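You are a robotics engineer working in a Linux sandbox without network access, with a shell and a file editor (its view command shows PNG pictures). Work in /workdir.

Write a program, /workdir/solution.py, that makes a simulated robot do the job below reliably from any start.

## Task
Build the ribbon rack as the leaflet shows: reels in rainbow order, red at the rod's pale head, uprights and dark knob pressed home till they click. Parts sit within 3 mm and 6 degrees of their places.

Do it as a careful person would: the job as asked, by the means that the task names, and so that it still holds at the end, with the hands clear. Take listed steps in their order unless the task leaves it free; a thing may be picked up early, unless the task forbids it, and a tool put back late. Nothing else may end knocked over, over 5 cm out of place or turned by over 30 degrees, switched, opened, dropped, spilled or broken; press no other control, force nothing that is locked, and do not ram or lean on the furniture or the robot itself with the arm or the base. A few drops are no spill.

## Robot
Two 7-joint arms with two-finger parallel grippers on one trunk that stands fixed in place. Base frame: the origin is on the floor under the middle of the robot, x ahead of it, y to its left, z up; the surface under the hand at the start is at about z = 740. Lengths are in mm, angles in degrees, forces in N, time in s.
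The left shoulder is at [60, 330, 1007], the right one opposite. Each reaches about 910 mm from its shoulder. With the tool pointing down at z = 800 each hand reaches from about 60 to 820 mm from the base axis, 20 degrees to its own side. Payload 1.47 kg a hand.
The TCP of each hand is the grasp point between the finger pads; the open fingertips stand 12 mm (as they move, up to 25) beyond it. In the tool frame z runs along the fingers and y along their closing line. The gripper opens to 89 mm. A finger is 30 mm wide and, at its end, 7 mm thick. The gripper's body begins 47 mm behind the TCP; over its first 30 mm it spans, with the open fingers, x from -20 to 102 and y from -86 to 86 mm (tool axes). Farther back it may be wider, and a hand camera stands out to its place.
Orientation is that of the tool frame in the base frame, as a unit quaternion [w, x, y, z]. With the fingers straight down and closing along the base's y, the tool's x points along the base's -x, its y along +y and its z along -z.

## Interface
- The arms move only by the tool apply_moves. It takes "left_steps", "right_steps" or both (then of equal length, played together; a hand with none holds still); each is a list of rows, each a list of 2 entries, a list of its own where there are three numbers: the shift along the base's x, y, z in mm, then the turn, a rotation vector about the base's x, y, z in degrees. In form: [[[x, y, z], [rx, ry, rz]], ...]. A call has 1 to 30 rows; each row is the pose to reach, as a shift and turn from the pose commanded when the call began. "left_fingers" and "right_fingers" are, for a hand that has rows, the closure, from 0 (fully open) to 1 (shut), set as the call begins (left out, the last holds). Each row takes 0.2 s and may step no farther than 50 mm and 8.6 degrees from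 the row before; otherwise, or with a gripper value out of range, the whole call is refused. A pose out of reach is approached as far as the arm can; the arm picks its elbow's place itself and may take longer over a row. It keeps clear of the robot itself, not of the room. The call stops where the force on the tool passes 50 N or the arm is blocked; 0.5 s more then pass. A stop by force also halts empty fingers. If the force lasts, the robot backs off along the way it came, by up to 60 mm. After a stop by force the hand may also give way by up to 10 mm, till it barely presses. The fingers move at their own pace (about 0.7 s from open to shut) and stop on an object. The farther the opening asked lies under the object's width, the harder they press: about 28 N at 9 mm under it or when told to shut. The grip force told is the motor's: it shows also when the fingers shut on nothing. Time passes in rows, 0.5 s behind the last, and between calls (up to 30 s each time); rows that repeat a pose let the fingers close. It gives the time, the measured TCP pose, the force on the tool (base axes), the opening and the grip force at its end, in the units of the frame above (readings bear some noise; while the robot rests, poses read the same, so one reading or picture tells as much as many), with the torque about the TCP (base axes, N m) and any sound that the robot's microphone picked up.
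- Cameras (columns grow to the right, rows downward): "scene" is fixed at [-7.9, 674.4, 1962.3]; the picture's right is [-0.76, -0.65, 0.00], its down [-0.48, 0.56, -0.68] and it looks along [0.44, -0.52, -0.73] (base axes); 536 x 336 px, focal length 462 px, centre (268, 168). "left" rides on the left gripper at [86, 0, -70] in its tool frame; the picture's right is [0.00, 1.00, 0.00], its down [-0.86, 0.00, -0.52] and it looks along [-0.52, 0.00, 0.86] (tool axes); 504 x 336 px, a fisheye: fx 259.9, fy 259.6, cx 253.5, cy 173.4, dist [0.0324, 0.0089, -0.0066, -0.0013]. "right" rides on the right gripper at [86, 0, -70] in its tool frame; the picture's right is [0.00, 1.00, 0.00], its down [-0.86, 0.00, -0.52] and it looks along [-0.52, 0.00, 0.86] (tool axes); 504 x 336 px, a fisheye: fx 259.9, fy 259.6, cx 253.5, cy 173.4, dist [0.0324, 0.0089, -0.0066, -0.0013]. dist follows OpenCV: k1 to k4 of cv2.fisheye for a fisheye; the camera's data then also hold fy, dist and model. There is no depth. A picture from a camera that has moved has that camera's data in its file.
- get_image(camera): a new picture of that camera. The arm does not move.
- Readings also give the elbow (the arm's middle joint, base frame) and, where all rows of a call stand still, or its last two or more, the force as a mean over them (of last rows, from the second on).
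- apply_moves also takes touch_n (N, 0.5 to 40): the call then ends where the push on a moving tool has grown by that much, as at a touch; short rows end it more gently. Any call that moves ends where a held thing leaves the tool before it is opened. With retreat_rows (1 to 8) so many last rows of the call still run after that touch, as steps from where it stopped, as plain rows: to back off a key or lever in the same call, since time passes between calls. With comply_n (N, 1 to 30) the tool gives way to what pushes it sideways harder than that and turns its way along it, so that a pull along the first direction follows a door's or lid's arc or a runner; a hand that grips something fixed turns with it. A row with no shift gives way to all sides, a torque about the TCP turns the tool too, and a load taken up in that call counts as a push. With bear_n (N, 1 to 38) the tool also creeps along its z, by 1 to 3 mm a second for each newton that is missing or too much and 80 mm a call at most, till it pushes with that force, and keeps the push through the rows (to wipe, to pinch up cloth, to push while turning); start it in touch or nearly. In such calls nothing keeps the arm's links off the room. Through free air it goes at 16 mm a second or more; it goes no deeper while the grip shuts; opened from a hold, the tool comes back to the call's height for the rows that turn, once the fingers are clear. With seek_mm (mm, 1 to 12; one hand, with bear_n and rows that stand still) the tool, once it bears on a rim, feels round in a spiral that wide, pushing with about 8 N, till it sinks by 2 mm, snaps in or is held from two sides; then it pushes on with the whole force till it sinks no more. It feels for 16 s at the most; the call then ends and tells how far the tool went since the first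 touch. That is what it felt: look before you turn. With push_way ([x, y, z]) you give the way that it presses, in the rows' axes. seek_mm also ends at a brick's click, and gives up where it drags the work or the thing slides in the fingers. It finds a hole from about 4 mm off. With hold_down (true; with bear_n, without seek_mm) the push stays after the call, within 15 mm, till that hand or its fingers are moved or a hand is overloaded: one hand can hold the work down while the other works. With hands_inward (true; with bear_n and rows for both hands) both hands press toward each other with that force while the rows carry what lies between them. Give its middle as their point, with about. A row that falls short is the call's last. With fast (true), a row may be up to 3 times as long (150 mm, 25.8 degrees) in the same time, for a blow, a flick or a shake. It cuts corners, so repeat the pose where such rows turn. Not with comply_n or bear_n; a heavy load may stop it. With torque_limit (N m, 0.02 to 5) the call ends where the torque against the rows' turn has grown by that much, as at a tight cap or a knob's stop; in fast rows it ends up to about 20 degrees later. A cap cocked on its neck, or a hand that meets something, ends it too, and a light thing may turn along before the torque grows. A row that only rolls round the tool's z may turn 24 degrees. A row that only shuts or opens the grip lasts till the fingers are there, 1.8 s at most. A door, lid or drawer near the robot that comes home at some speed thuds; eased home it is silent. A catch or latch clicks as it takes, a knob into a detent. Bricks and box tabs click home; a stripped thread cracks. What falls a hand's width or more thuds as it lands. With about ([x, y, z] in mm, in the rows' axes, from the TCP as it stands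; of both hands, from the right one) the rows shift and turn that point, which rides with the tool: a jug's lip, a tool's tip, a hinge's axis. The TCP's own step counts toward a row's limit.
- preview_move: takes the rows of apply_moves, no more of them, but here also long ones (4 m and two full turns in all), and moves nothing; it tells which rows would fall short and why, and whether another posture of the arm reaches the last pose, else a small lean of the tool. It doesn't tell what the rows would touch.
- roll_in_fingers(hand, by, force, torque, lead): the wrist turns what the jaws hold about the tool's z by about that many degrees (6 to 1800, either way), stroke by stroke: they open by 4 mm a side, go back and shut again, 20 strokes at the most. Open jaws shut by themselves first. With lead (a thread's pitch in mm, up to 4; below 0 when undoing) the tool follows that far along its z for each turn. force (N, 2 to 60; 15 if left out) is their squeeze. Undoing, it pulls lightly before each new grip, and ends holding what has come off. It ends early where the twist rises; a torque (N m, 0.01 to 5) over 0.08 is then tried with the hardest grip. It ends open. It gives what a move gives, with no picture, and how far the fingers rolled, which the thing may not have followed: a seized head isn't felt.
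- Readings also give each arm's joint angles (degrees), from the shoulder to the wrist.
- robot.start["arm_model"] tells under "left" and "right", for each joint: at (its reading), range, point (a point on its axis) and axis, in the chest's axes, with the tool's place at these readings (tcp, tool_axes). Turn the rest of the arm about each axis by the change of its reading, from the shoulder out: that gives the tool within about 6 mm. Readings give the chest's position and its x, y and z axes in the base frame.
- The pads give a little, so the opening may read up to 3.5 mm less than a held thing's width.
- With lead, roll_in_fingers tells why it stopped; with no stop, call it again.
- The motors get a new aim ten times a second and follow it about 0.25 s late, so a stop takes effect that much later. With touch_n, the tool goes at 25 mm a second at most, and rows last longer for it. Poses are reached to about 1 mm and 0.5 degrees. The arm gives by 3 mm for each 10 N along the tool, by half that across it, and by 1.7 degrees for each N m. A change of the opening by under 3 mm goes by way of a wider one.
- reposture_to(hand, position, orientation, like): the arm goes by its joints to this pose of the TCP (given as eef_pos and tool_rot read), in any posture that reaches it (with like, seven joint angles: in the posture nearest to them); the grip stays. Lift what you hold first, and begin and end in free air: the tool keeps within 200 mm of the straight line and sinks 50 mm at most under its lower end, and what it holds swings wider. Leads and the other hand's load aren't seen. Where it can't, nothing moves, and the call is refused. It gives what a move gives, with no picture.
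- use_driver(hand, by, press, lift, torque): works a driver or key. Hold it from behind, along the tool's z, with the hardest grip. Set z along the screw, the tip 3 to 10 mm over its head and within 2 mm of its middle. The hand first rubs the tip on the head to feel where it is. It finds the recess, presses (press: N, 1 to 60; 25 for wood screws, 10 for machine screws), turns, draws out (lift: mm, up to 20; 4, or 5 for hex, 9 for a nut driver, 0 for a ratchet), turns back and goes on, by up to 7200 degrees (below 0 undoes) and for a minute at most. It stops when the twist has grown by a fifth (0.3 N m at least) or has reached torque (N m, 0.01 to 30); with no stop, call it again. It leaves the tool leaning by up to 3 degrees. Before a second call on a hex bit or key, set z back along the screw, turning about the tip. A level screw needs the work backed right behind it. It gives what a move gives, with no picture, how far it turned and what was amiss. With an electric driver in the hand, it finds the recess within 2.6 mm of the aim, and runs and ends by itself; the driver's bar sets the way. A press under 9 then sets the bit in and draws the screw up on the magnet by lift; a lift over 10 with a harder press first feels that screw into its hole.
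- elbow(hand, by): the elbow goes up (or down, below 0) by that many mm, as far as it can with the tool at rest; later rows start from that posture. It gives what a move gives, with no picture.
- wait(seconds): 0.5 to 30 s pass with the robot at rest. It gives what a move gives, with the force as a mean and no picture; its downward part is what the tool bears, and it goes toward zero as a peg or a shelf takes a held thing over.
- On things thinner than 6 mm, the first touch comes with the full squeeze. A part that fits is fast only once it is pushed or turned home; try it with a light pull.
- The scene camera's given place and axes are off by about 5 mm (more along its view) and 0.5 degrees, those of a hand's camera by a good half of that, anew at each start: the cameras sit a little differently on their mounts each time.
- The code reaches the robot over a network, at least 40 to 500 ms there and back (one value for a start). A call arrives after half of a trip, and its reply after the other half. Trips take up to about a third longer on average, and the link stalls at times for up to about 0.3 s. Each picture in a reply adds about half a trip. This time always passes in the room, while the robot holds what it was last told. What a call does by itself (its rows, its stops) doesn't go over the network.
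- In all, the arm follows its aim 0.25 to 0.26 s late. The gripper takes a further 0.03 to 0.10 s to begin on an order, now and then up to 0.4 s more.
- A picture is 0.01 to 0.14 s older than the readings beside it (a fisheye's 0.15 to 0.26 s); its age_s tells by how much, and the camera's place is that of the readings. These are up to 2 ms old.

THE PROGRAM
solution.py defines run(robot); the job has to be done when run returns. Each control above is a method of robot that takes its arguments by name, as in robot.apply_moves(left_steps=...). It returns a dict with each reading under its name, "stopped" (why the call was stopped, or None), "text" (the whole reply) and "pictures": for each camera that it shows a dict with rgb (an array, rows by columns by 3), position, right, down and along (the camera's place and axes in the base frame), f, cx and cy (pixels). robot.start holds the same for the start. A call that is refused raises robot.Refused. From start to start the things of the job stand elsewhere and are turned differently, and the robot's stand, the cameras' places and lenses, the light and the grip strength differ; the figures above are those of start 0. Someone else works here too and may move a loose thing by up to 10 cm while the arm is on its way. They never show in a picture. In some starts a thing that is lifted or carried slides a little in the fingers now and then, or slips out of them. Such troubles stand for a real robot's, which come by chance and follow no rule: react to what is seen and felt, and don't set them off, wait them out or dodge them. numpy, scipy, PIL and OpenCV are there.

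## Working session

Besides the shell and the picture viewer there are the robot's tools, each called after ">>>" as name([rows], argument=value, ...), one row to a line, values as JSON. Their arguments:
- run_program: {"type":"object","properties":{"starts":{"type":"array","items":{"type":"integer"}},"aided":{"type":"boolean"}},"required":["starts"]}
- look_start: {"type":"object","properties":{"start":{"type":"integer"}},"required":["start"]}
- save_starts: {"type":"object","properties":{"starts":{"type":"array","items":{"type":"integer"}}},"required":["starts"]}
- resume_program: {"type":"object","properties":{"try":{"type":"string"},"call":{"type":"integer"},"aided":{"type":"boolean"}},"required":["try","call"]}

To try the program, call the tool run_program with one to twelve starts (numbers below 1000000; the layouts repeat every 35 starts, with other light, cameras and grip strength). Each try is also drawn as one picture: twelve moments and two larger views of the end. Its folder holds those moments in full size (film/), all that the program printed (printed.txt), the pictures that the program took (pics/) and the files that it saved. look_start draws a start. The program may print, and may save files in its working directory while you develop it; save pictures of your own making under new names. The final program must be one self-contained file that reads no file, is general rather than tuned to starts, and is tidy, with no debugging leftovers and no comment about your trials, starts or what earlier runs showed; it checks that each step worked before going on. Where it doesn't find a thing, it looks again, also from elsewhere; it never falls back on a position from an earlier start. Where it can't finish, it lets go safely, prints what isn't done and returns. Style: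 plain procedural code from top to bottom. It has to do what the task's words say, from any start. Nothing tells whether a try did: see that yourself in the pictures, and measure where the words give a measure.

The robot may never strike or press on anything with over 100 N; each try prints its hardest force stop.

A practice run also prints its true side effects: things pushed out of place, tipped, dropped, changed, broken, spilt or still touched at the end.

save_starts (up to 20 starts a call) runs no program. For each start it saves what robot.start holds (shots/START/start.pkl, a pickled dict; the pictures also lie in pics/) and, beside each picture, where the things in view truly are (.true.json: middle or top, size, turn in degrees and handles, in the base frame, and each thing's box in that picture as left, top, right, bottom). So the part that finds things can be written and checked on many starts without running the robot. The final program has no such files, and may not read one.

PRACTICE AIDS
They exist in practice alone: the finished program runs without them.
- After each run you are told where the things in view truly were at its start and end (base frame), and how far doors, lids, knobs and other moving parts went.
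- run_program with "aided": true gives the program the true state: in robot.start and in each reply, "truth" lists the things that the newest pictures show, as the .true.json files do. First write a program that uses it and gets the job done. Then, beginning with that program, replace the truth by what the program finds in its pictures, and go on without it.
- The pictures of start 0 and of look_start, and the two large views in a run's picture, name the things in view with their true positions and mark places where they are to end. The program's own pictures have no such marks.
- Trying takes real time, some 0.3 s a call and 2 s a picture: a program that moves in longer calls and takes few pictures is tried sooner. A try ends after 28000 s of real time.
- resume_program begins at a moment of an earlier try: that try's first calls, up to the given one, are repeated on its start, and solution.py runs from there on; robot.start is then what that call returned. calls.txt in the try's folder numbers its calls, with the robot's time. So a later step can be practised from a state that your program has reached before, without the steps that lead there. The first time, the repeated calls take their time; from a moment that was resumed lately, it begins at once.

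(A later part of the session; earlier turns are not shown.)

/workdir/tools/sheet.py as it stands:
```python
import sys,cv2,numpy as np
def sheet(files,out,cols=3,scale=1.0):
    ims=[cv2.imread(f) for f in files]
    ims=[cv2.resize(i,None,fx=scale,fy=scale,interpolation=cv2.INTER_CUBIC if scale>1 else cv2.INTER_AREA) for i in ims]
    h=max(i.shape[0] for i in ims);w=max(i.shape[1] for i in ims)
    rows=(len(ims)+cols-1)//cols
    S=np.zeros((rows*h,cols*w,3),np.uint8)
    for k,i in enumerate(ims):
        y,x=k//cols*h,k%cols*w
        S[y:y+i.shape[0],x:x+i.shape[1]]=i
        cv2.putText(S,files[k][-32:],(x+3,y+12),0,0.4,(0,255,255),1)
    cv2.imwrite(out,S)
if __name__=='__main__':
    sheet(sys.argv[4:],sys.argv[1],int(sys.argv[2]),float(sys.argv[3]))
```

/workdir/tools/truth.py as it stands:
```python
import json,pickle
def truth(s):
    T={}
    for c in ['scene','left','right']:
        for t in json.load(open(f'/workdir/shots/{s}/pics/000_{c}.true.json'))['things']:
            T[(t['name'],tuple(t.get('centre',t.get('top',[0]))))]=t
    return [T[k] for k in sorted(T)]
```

View /workdir/v/a.png

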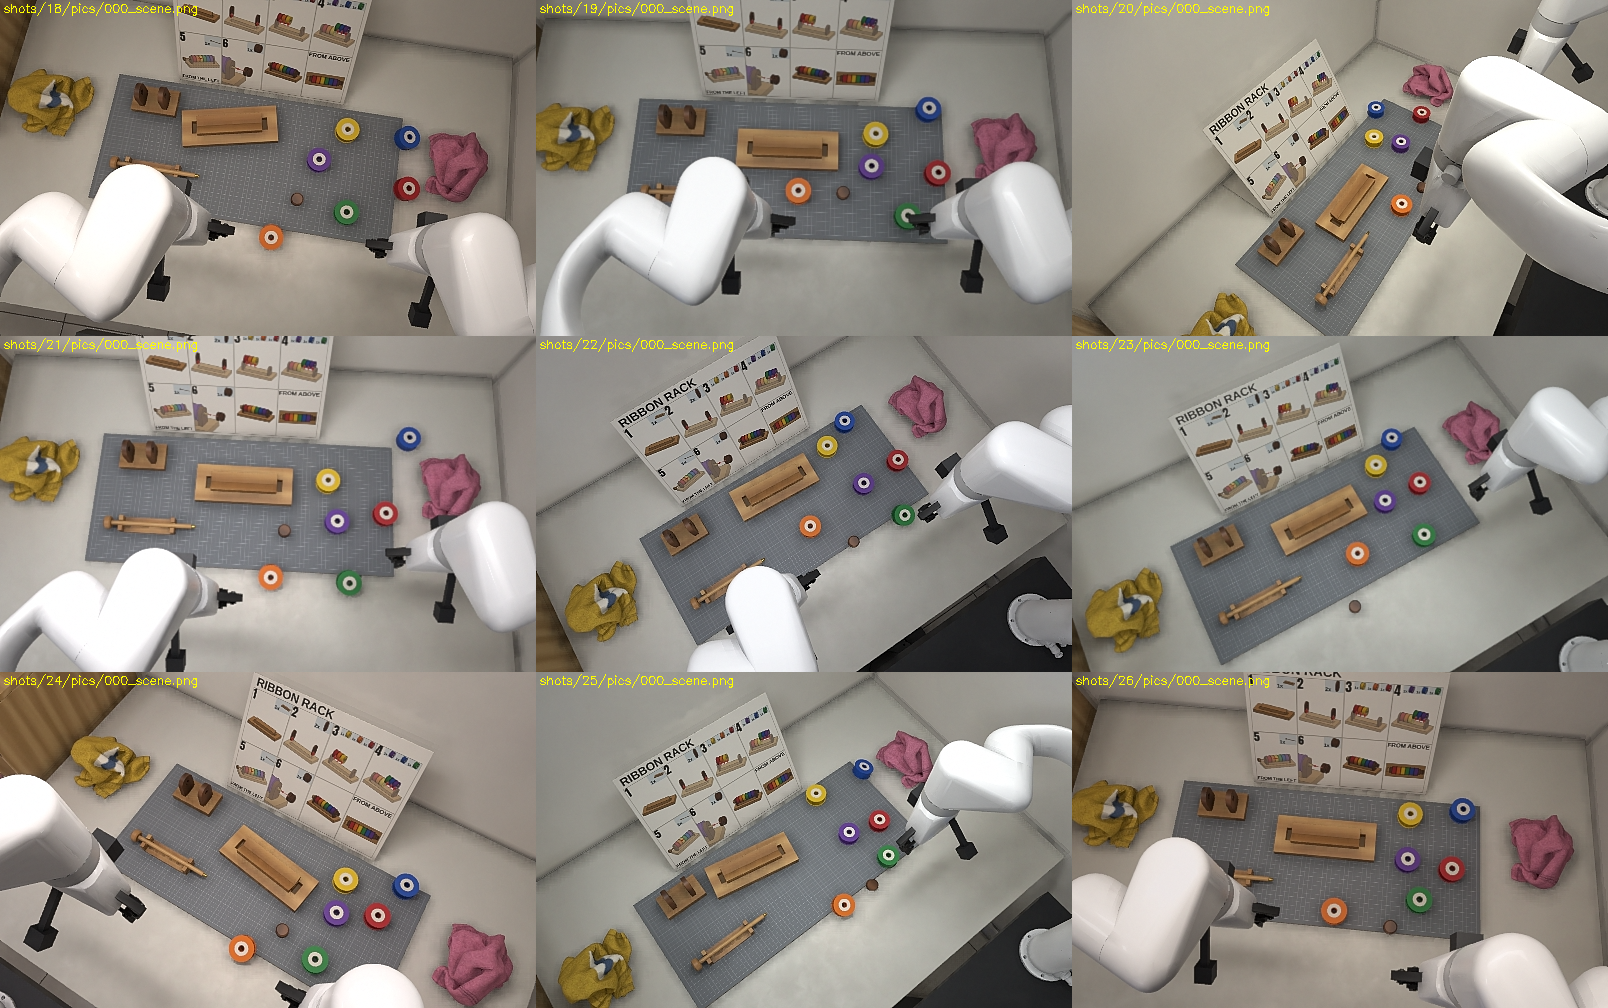

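View /workdir/v/b.png

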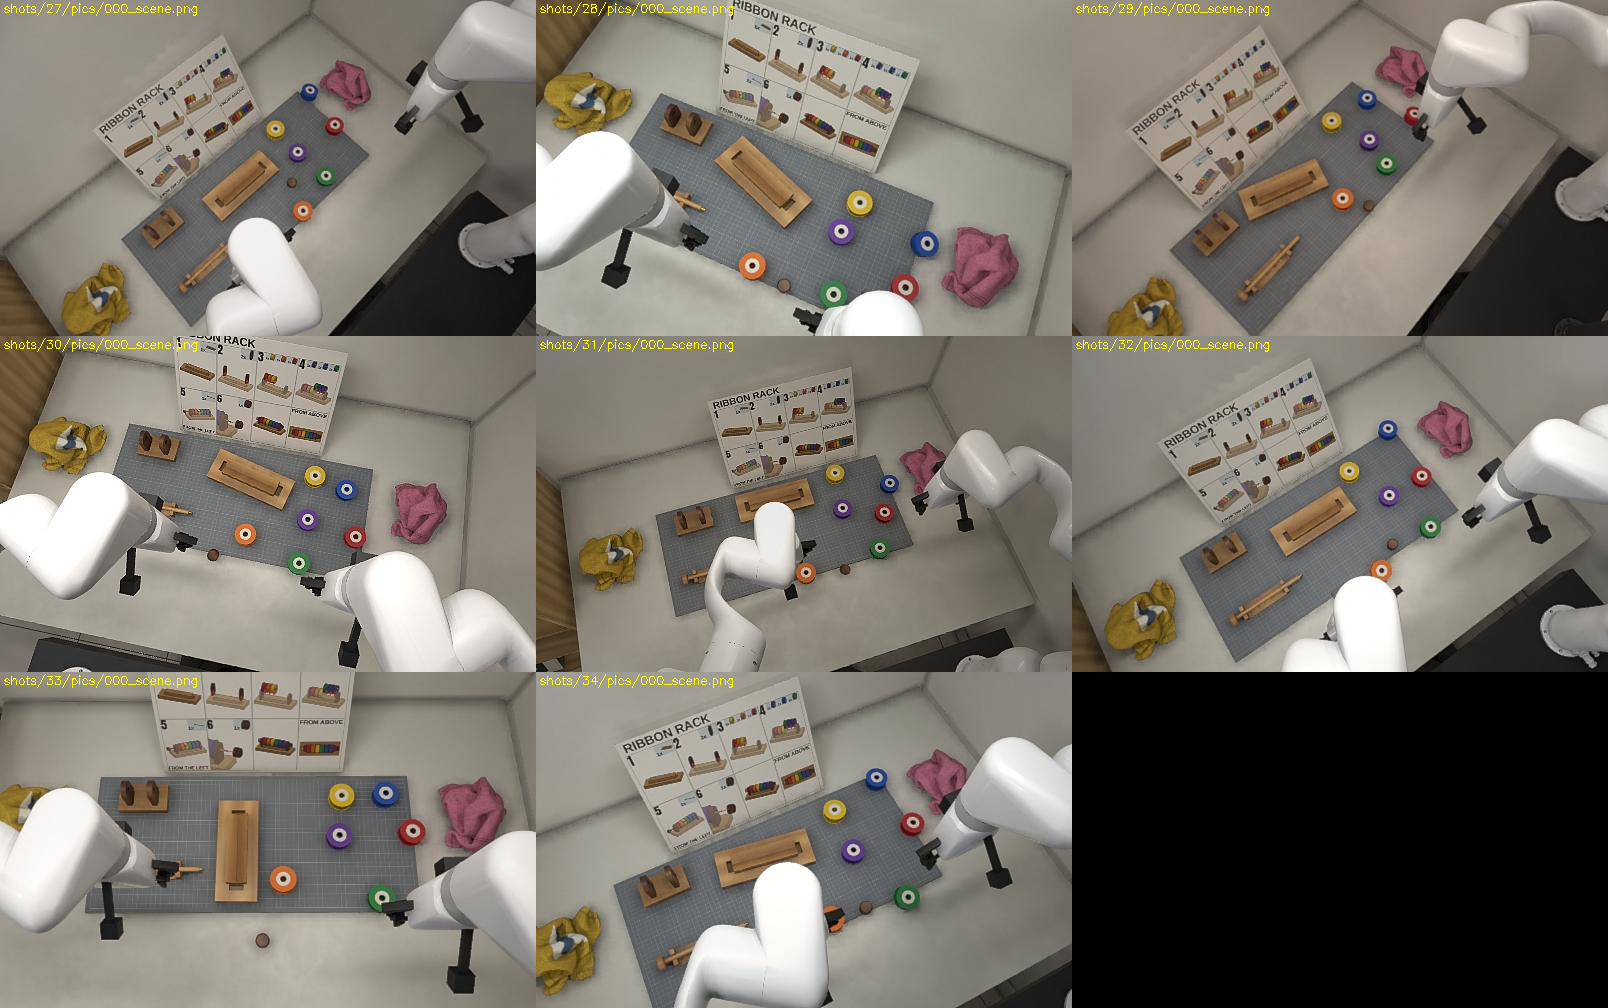

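```bash
cd /workdir; python3 - <<'E'
import sys; sys.path.insert(0,'tools')
from truth import *
seen=set()
for s in range(35):
    for t in truth(s):
        if t['name'] not in seen or (t['name']=='grey project board'): seen.add(t['name']); print(s,t)
E
cat > tools/lib0.py <<'E'
import numpy as np, cv2, pickle
from scipy.spatial.transform import Rotation as Rot
S={}
def q2R(q): return Rot.from_quat([q[1],q[2],q[3],q[0]]).as_matrix()
def R2q(R):
    q=Rot.from_matrix(R).as_quat(); return [float(q[3]),float(q[0]),float(q[1]),float(q[2])]
DOWN=np.diag([-1.,1,-1])
def rot(ax,deg): return Rot.from_rotvec(np.radians(deg)*np.array(ax,float)/np.linalg.norm(ax)).as_matrix()
def init(robot):
    S['r']=robot; S['last']=robot.start
    for h in('left','right'): S[h]=(np.array(robot.start[h+'_eef_pos'],float),q2R(robot.start[h+'_tool_rot']))
def meas(h,r=None):
    r=r or S['last']
    return np.array(r[h+'_eef_pos'],float),q2R(r[h+'_tool_rot'])
def go(h,p,R=None,fingers=None,step=40,astep=8,hold=0,**kw):
    p0,R0=S[h]; p=np.array(p,float); R=R0 if R is None else R
    rv=Rot.from_matrix(R@R0.T).as_rotvec(degrees=True); d=p-p0
    n=int(max(1,np.ceil(np.linalg.norm(d)/step),np.ceil(np.linalg.norm(rv)/astep)))
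    k=0
    while k<n:
        m=min(30-hold,n-k)
        rows=[[(d*(i+1)/n).tolist(),(rv*(i+1)/n).tolist()] for i in range(m)]
        rows+=[rows[-1]]*hold
        a={h+'_steps':rows}
        if fingers is not None: a[h+'_fingers']=fingers
        r=S['r'].apply_moves(**a,**kw); k+=m; S['last']=r
        if r['stopped']: break
    S[h]=(p,R)
    mp,mR=meas(h)
    if r['stopped'] or np.linalg.norm(mp-p)>3: 
        print('GO',h,p.round(1),'->',mp,r['stopped'],'|',r['text'][:0]); S[h]=(mp,mR)
    return r
def snap(h,name):
    r=S['r'].get_image(camera=h); p=r['pictures'][h]
    pickle.dump((p,r.get('truth'),S['last']['text']),open(name+'.pkl','wb'))
    cv2.imwrite(name+'.png',p['rgb'][:,:,::-1]); return r
def campose(target,dist,R):
    along=R@np.array([-.5173,0,.8558]); c=np.array(target,float)-dist*along
    return c-R@np.array([86,0,-70.])
E
cat tools/lib0.py > solution.py; cat >> solution.py <<'E'
def run(robot):
    init(robot)
    print(robot.start['truth'])
    r=go('left',[400,400,1050],DOWN); print(r.keys()); print(r['text'])
    R=rot([0,1,0],-25)@DOWN
    go('right',[420,-350,1050])
    for i,(y,z) in enumerate([(150,960),(-50,960),(150,850),(-50,850)]):
        go('left',campose([830+(z-850)*.45,y,z],230,R),R); snap('left',f'leaf{i}')
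    go('left',[550,200,1000],DOWN)
    R=rot([0,1,0],10)@DOWN
    go('left',campose([663,50,770],230,R),R); snap('left','base0')
    go('left',campose([663,120,770],170,R),R); snap('left','base1')
    go('left',campose([723,300,790],190,R),R); snap('left','up0')
    R=rot([0,0,1],-60)@DOWN
    go('left',campose([723,300,790],190,R),R); snap('left','up1')
    go('left',campose([552,200,774],160,R),R); snap('left','rod1')
    go('left',campose([663,100,770],180,R),R); snap('left','base2')
    R=rot([0,1,0],10)@DOWN
    go('left',campose([552,261,774],200,R),R); snap('left','rod0')
    go('left',campose([552,170,774],150,R),R); snap('left','rod2')
    go('left',[400,400,1050],DOWN)
    go('right',campose([496,-62,760],150,R),R); snap('right','knob0')
    go('right',campose([607,-136,760],160,R),R); snap('right','reel0')
    go('right',campose([444,-153,760],160,R),R); snap('right','reel1')
    print(S['last']['text'])
E
```

```text
0 {'name': 'blue ribbon reel', 'centre': [749.0, -414.0, 760.0], 'size': [56.0, 56.0, 25.0], 'yaw': -177.0, 'tilt': 17, 'foot_top_z': [740.0, 781.0], 'box': [193, 242, 223, 270]}
0 {'name': 'green ribbon reel', 'centre': [516.0, -260.0, 761.0], 'size': [56.0, 56.0, 25.0], 'yaw': 27.0, 'tilt': 0, 'foot_top_z': [749.0, 774.0], 'box': [275, 135, 313, 175]}
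0 {'name': 'orange ribbon reel', 'centre': [522.0, -63.0, 761.0], 'size': [56.0, 56.0, 25.0], 'yaw': -123.0, 'tilt': 0, 'foot_top_z': [749.0, 774.0], 'box': [387, 141, 422, 178]}
0 {'name': 'purple ribbon reel', 'centre': [670.0, -257.0, 761.0], 'size': [56.0, 56.0, 25.0], 'yaw': 7.0, 'tilt': 0, 'foot_top_z': [749.0, 774.0], 'box': [272, 213, 304, 245]}
0 {'name': 'red ribbon reel', 'centre': [670.0, -384.0, 761.0], 'size': [56.0, 56.0, 25.0], 'yaw': 25.0, 'tilt': 0, 'foot_top_z': [749.0, 774.0], 'box': [204, 213, 235, 244]}
0 {'name': 'ribbon rack base', 'centre': [710.0, -48.0, 769.0], 'size': [230.0, 90.0, 39.0], 'yaw': -91.0, 'tilt': 0, 'foot_top_z': [749.0, 788.0], 'box': [326, 215, 435, 260]}
0 {'name': 'ribbon rod', 'centre': [601.0, 164.0, 774.0], 'size': [30.0, 30.0, 211.0], 'yaw': -1.0, 'tilt': 90, 'foot_top_z': [756.0, 792.0], 'box': [444, 189, 509, 208]}
0 {'name': 'walnut end knob', 'centre': [617.0, -158.0, 758.0], 'size': [30.0, 30.0, 18.0], 'yaw': -52.0, 'tilt': 0, 'foot_top_z': [749.0, 767.0], 'box': [334, 195, 353, 214]}
0 {'name': 'walnut upright', 'centre': [772.0, 174.0, 790.0], 'size': [12.0, 42.0, 75.0], 'yaw': -91.0, 'tilt': 0, 'foot_top_z': [752.0, 827.0], 'box': [442, 243, 467, 274]}
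0 {'name': 'yellow ribbon reel', 'centre': [747.0, -211.0, 761.0], 'size': [56.0, 56.0, 25.0], 'yaw': 11.0, 'tilt': 0, 'foot_top_z': [749.0, 774.0], 'box': [292, 241, 321, 270]}
1 {'name': 'yellow baby t-shirt', 'centre': [676.0, 555.0, 772.0], 'corners': [[606.0, 612.0, 747.0], [600.0, 506.0, 748.0], [758.0, 481.0, 758.0], [750.0, 611.0, 759.0]], 'top_z': 844.0, 'box': [488, 185, 549, 242]}
2 {'name': 'grey project board', 'centre': [623.0, 50.0, 744.0], 'size': [720.0, 320.0, 9.0], 'yaw': -90.0, 'tilt': 0, 'foot_top_z': [740.0, 749.0], 'box': [224, 20, 559, 226]}
2 {'name': 'pink baby t-shirt', 'centre': [677.0, -446.0, 773.0], 'corners': [[614.0, -379.0, 749.0], [599.0, -470.0, 754.0], [752.0, -491.0, 753.0], [745.0, -377.0, 747.0]], 'top_z': 842.0, 'box': [104, 121, 195, 231]}
2 {'name': 'rod cradle', 'centre': [553.0, 270.0, 762.0], 'size': [130.0, 36.0, 27.0], 'yaw': -90.0, 'tilt': 0, 'foot_top_z': [749.0, 776.0], 'box': [507, 105, 555, 137]}
2 {'name': 'upright holder', 'centre': [723.0, 300.0, 758.0], 'size': [110.0, 64.0, 18.0], 'yaw': -90.0, 'tilt': 0, 'foot_top_z': [749.0, 767.0], 'box': [488, 177, 529, 207]}
3 {'name': 'grey project board', 'centre': [623.0, -50.0, 744.0], 'size': [720.0, 320.0, 9.0], 'yaw': -90.0, 'tilt': 0, 'foot_top_z': [740.0, 749.0], 'box': [203, 118, 529, 260]}
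4 {'name': 'grey project board', 'centre': [623.0, 50.0, 744.0], 'size': [720.0, 320.0, 9.0], 'yaw': -90.0, 'tilt': 0, 'foot_top_z': [740.0, 749.0], 'box': [214, 121, 513, 252]}
5 {'name': 'grey project board', 'centre': [623.0, 100.0, 744.0], 'size': [720.0, 320.0, 9.0], 'yaw': -90.0, 'tilt': 0, 'foot_top_z': [740.0, 749.0], 'box': [199, 144, 507, 265]}
6 {'name': 'grey project board', 'centre': [623.0, 50.0, 744.0], 'size': [720.0, 320.0, 9.0], 'yaw': -90.0, 'tilt': 0, 'foot_top_z': [740.0, 749.0], 'box': [180, 115, 519, 256]}
7 {'name': 'grey project board', 'centre': [623.0, 50.0, 744.0], 'size': [720.0, 320.0, 9.0], 'yaw': -90.0, 'tilt': 0, 'foot_top_z': [740.0, 749.0], 'box': [196, 123, 518, 258]}
9 {'name': 'grey project board', 'centre': [623.0, 50.0, 744.0], 'size': [720.0, 320.0, 9.0], 'yaw': -90.0, 'tilt': 0, 'foot_top_z': [740.0, 749.0], 'box': [180, 116, 520, 257]}
10 {'name': 'grey project board', 'centre': [623.0, 50.0, 744.0], 'size': [720.0, 320.0, 9.0], 'yaw': -90.0, 'tilt': 0, 'foot_top_z': [740.0, 749.0], 'box': [206, 125, 522, 259]}
11 {'name': 'grey project board', 'centre': [623.0, 50.0, 744.0], 'size': [720.0, 320.0, 9.0], 'yaw': -90.0, 'tilt': 0, 'foot_top_z': [740.0, 749.0], 'box': [192, 90, 551, 261]}
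12 {'name': 'grey project board', 'centre': [623.0, 50.0, 744.0], 'size': [720.0, 320.0, 9.0], 'yaw': -90.0, 'tilt': 0, 'foot_top_z': [740.0, 749.0], 'box': [191, 125, 530, 268]}
13 {'name': 'grey project board', 'centre': [623.0, 50.0, 744.0], 'size': [720.0, 320.0, 9.0], 'yaw': -90.0, 'tilt': 0, 'foot_top_z': [740.0, 749.0], 'box': [190, 124, 524, 263]}
15 {'name': 'grey project board', 'centre': [623.0, 50.0, 744.0], 'size': [720.0, 320.0, 9.0], 'yaw': -90.0, 'tilt': 0, 'foot_top_z': [740.0, 749.0], 'box': [258, 55, 558, 249]}
16 {'name': 'grey project board', 'centre': [623.0, 100.0, 744.0], 'size': [720.0, 320.0, 9.0], 'yaw': -90.0, 'tilt': 0, 'foot_top_z': [740.0, 749.0], 'box': [210, 123, 534, 265]}
17 {'name': 'grey project board', 'centre': [623.0, 50.0, 744.0], 'size': [720.0, 320.0, 9.0], 'yaw': -90.0, 'tilt': 0, 'foot_top_z': [740.0, 749.0], 'box': [194, 131, 530, 271]}
18 {'name': 'grey project board', 'centre': [623.0, 150.0, 744.0], 'size': [720.0, 320.0, 9.0], 'yaw': -90.0, 'tilt': 0, 'foot_top_z': [740.0, 749.0], 'box': [220, 113, 542, 263]}
19 {'name': 'grey project board', 'centre': [623.0, 50.0, 744.0], 'size': [720.0, 320.0, 9.0], 'yaw': -90.0, 'tilt': 0, 'foot_top_z': [740.0, 749.0], 'box': [197, 99, 552, 267]}
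20 {'name': 'grey project board', 'centre': [623.0, 50.0, 744.0], 'size': [720.0, 320.0, 9.0], 'yaw': -90.0, 'tilt': 0, 'foot_top_z': [740.0, 749.0], 'box': [192, 124, 523, 263]}
21 {'name': 'grey project board', 'centre': [623.0, 50.0, 744.0], 'size': [720.0, 320.0, 9.0], 'yaw': -90.0, 'tilt': 0, 'foot_top_z': [740.0, 749.0], 'box': [240, 96, 556, 261]}
22 {'name': 'grey project board', 'centre': [623.0, 50.0, 744.0], 'size': [720.0, 320.0, 9.0], 'yaw': -90.0, 'tilt': 0, 'foot_top_z': [740.0, 749.0], 'box': [185, 122, 525, 263]}
23 {'name': 'grey project board', 'centre': [623.0, 50.0, 744.0], 'size': [720.0, 320.0, 9.0], 'yaw': -90.0, 'tilt': 0, 'foot_top_z': [740.0, 749.0], 'box': [223, 84, 554, 254]}
24 {'name': 'grey project board', 'centre': [623.0, 0.0, 744.0], 'size': [720.0, 320.0, 9.0], 'yaw': -90.0, 'tilt': 0, 'foot_top_z': [740.0, 749.0], 'box': [193, 129, 506, 255]}
25 {'name': 'grey project board', 'centre': [623.0, 50.0, 744.0], 'size': [720.0, 320.0, 9.0], 'yaw': -90.0, 'tilt': 0, 'foot_top_z': [740.0, 749.0], 'box': [158, 122, 529, 268]}
26 {'name': 'grey project board', 'centre': [623.0, 50.0, 744.0], 'size': [720.0, 320.0, 9.0], 'yaw': -90.0, 'tilt': 0, 'foot_top_z': [740.0, 749.0], 'box': [172, 143, 492, 260]}
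27 {'name': 'grey project board', 'centre': [623.0, 50.0, 744.0], 'size': [720.0, 320.0, 9.0], 'yaw': -90.0, 'tilt': 0, 'foot_top_z': [740.0, 749.0], 'box': [232, 107, 521, 243]}
28 {'name': 'grey project board', 'centre': [623.0, 50.0, 744.0], 'size': [720.0, 320.0, 9.0], 'yaw': -90.0, 'tilt': 0, 'foot_top_z': [740.0, 749.0], 'box': [194, 118, 522, 257]}
29 {'name': 'grey project board', 'centre': [623.0, 150.0, 744.0], 'size': [720.0, 320.0, 9.0], 'yaw': -90.0, 'tilt': 0, 'foot_top_z': [740.0, 749.0], 'box': [168, 107, 541, 265]}
30 {'name': 'grey project board', 'centre': [623.0, 50.0, 744.0], 'size': [720.0, 320.0, 9.0], 'yaw': -90.0, 'tilt': 0, 'foot_top_z': [740.0, 749.0], 'box': [194, 119, 517, 254]}
31 {'name': 'grey project board', 'centre': [623.0, 50.0, 744.0], 'size': [720.0, 320.0, 9.0], 'yaw': -90.0, 'tilt': 0, 'foot_top_z': [740.0, 749.0], 'box': [252, 84, 554, 251]}
32 {'name': 'grey project board', 'centre': [623.0, 50.0, 744.0], 'size': [720.0, 320.0, 9.0], 'yaw': -90.0, 'tilt': 0, 'foot_top_z': [740.0, 749.0], 'box': [198, 126, 524, 264]}
33 {'name': 'grey project board', 'centre': [623.0, 50.0, 744.0], 'size': [720.0, 320.0, 9.0], 'yaw': -90.0, 'tilt': 0, 'foot_top_z': [740.0, 749.0], 'box': [197, 122, 522, 260]}
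34 {'name': 'grey project board', 'centre': [623.0, 150.0, 744.0], 'size': [720.0, 320.0, 9.0], 'yaw': -90.0, 'tilt': 0, 'foot_top_z': [740.0, 749.0], 'box': [190, 104, 540, 261]}
```

>>> run_program(starts=[8], aided=true)

```text
start 8: the program ran to its end; ended at 43 s after 34 calls; force stops 0; side effects: none; picture: runs/004_start8/film.png
truly, at the start (base frame, mm): ribbon rack base middle [663.0, 50.0, 769.0], turned -90.0 degrees; ribbon rod middle [552.0, 261.0, 774.0], turned 0.0 degrees; red ribbon reel middle [592.0, -231.0, 761.0], turned -50.0 degrees; orange ribbon reel middle [538.0, 10.0, 761.0], turned -90.0 degrees; yellow ribbon reel middle [723.0, -150.0, 761.0], turned -90.0 degrees; green ribbon reel middle [444.0, -153.0, 758.0], turned -148.0 degrees; blue ribbon reel middle [718.0, -272.0, 761.0], turned 27.0 degrees; purple ribbon reel middle [607.0, -136.0, 761.0], turned 118.0 degrees; walnut upright middle [723.0, 328.0, 790.0], turned -90.0 degrees; walnut upright middle [723.0, 272.0, 790.0], turned -90.0 degrees; walnut end knob middle [496.0, -62.0, 758.0], turned -173.0 degrees; yellow baby t-shirt middle [676.0, 554.0, 772.0]
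truly, at the end (base frame, mm): ribbon rack base middle [663.0, 50.0, 769.0], turned -90.0 degrees; ribbon rod middle [552.0, 261.0, 774.0], turned 0.0 degrees; red ribbon reel middle [592.0, -231.0, 761.0], turned -50.0 degrees; orange ribbon reel middle [538.0, 10.0, 761.0], turned -90.0 degrees; yellow ribbon reel middle [723.0, -150.0, 761.0], turned -90.0 degrees; green ribbon reel middle [444.0, -153.0, 758.0], turned -148.0 degrees; blue ribbon reel middle [718.0, -272.0, 761.0], turned 27.0 degrees; purple ribbon reel middle [607.0, -136.0, 761.0], turned 118.0 degrees; walnut upright middle [723.0, 328.0, 790.0], turned -90.0 degrees; walnut upright middle [723.0, 272.0, 790.0], turned -90.0 degrees; walnut end knob middle [496.0, -62.0, 758.0], turned -173.0 degrees; grey project board middle [623.0, 50.0, 744.0], turned -90.0 degrees; rod cradle middle [553.0, 270.0, 762.0], turned -90.0 degrees; pink baby t-shirt middle [677.0, -447.0, 773.0]; yellow baby t-shirt middle [676.0, 554.0, 772.0]; upright holder middle [723.0, 300.0, 758.0], turned -90.0 degrees
_rot', 'right_wrist_force', 'right_ft_torque', 'right_finger_gap', 'right_grip_force', 'right_joint angles', 'right_elbow', "left joints allow a turn about the tool's z of", 'chest position', 'chest axes', 'truth', 'pictures'])
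clock: 2.1
left_eef_pos: [396.2, 400.3, 1050.3]
left_tool_rot: [0.0, 0.0, 1.0, 0.001]
left_wrist_force: [-0.4, -0.4, 0.0]
left_ft_torque: [0.02, 0.03, 0.01]
left_finger_gap: 89.0
left_grip_force: 0.2
left_joint angles: [-14.5, -26.6, 2.2, 128.5, 0.9, 77.9, 167.2]
left_elbow: [-23.4, 304.5, 1292.8]
right_eef_pos: [353.7, -168.0, 1097.2]
right_tool_rot: [0.0, 0.0, 1.0, 0.0]
right_wrist_force: [0.7, 0.0, 0.3]
right_ft_torque: [-0.01, -0.02, -0.03]
right_finger_gap: 88.8
right_grip_force: 0.0
right_joint angles: [63.4, -31.0, -24.9, 121.0, -12.6, 87.6, -137.8]
right_elbow: [27.3, -435.5, 1280.9]
left joints allow a turn about the tool's z of: [360.0, -10.0]
chest position: [-0.1, 0.1, 1006.9]
chest axes: [[1.0, 0.0, 0.0], [0.0, 1.0, 0.0], [0.0, 0.0, 1.0]]
GO left [ 796.  150. 1061.] -> [ 793.3  154.6 1062.4] None | 
GO left [ 796.  -50. 1061.] -> [ 792.7  147.8 1061.3] None | 
GO left [746.5 150.  951. ] -> [742.  152.4 951.4] None | 
GO left [746.5 -50.  951. ] -> [746.9  48.9 950.5] None | 
GO left [ 550.  200. 1000.] -> [549.8 203.9 998.4] None | 
GO left [652.5  50.  900.6] -> [634.3  75.  916.5] None | 
GO left [674.2 120.  844.7] -> [676.8 118.  842.9] None | 
GO left [727.  300.  883.3] -> [724.8 301.3 886.9] None | 
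GO left [716.9 310.6 882.6] -> [719.1 310.3 880.1] None | 
GO left [ 400.  400. 1050.] -> [ 399.9  397.5 1052.6] None | 
GO right [514.4 -62.  816. ] -> [511.4 -63.8 816.3] None | 
GO right [ 458.8 -153.   825.3] -> [ 461.  -149.5  827. ] None | 
clock: 42.3
left_eef_pos: [400.0, 397.3, 1052.6]
left_tool_rot: [-0.002, 0.001, 1.0, -0.001]
left_wrist_force: [0.1, -0.7, -0.3]
left_ft_torque: [0.01, -0.03, 0.02]
left_finger_gap: 89.0
left_grip_force: 0.1
left_joint angles: [-115.1, -79.7, 47.0, 120.5, 55.3, 119.4, 110.9]
left_elbow: [213.7, 91.0, 1094.2]
right_eef_pos: [461.0, -149.5, 827.0]
right_tool_rot: [-0.087, 0.003, 0.996, 0.0]
right_wrist_force: [-0.4, 0.4, 0.1]
right_ft_torque: [0.02, 0.02, -0.01]
right_finger_gap: 88.8
right_grip_force: 0.0
right_joint angles: [49.8, 14.2, -28.1, 124.5, 13.0, 53.0, -166.5]
right_elbow: [152.5, -258.0, 1282.6]
right joints allow a turn about the tool's z of: [360.0, -10.0]
chest position: [-0.1, 0.1, 1006.9]
chest axes: [[1.0, -0.0001, 0.0], [0.0001, 1.0, 0.0], [0.0, 0.0, 1.0]]
```

```bash
cd /workdir/runs/004_start8; ls . pics| head -80; cat calls.txt | head -40 | cut -c1-200; python3 ../../tools/sheet.py ../../v/a.png 2 1.8 leaf*.png; python3 ../../tools/sheet.py ../../v/b.png 3 1.3 base*.png up*.png rod*.png knob0.png
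```

```text
.:
base0.pkl
base0.png
base1.pkl
base1.png
base2.pkl
base2.png
calls.txt
film
film.png
knob0.pkl
knob0.png
leaf0.pkl
leaf0.png
leaf1.pkl
leaf1.png
leaf2.pkl
leaf2.png
leaf3.pkl
leaf3.png
pics
printed.txt
reel0.pkl
reel0.png
reel1.pkl
reel1.png
rod0.pkl
rod0.png
rod1.pkl
rod1.png
rod2.pkl
rod2.png
solution.py
up0.pkl
up0.png
up1.pkl
up1.png

pics:
000_left.json
000_left.png
000_right.json
000_right.png
000_scene.json
000_scene.png
005_left.json
005_left.png
007_left.json
007_left.png
009_left.json
009_left.png
012_left.json
012_left.png
015_left.json
015_left.png
018_left.json
018_left.png
020_left.json
020_left.png
022_left.json
022_left.png
025_left.json
025_left.png
027_left.json
027_left.png
029_left.json
029_left.png
032_left.json
032_left.png
036_right.json
036_right.png
038_right.json
038_right.png
040_right.json
040_right.png
1 2.1 s apply_moves
2 3.8 s apply_moves
3 8.2 s apply_moves
4 8.3 s get_image
5 9.9 s apply_moves
6 10.3 s get_image
7 11.7 s apply_moves
8 11.8 s get_image
9 13.3 s apply_moves
10 13.4 s get_image
11 15.7 s apply_moves
12 17.7 s apply_moves
13 17.8 s get_image
14 19.1 s apply_moves
15 19.2 s get_image
16 20.9 s apply_moves
17 21.0 s get_image
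18 23.4 s apply_moves
19 23.5 s get_image
20 25.5 s apply_moves
21 25.7 s get_image
22 27.2 s apply_moves
23 27.3 s get_image
24 29.6 s apply_moves
25 29.7 s get_image
26 30.9 s apply_moves
27 31.1 s get_image
28 34.5 s apply_moves
29 37.9 s apply_moves
30 38.0 s get_image
31 40.4 s apply_moves
32 40.5 s get_image
33 42.3 s apply_moves
34 42.4 s get_image
```

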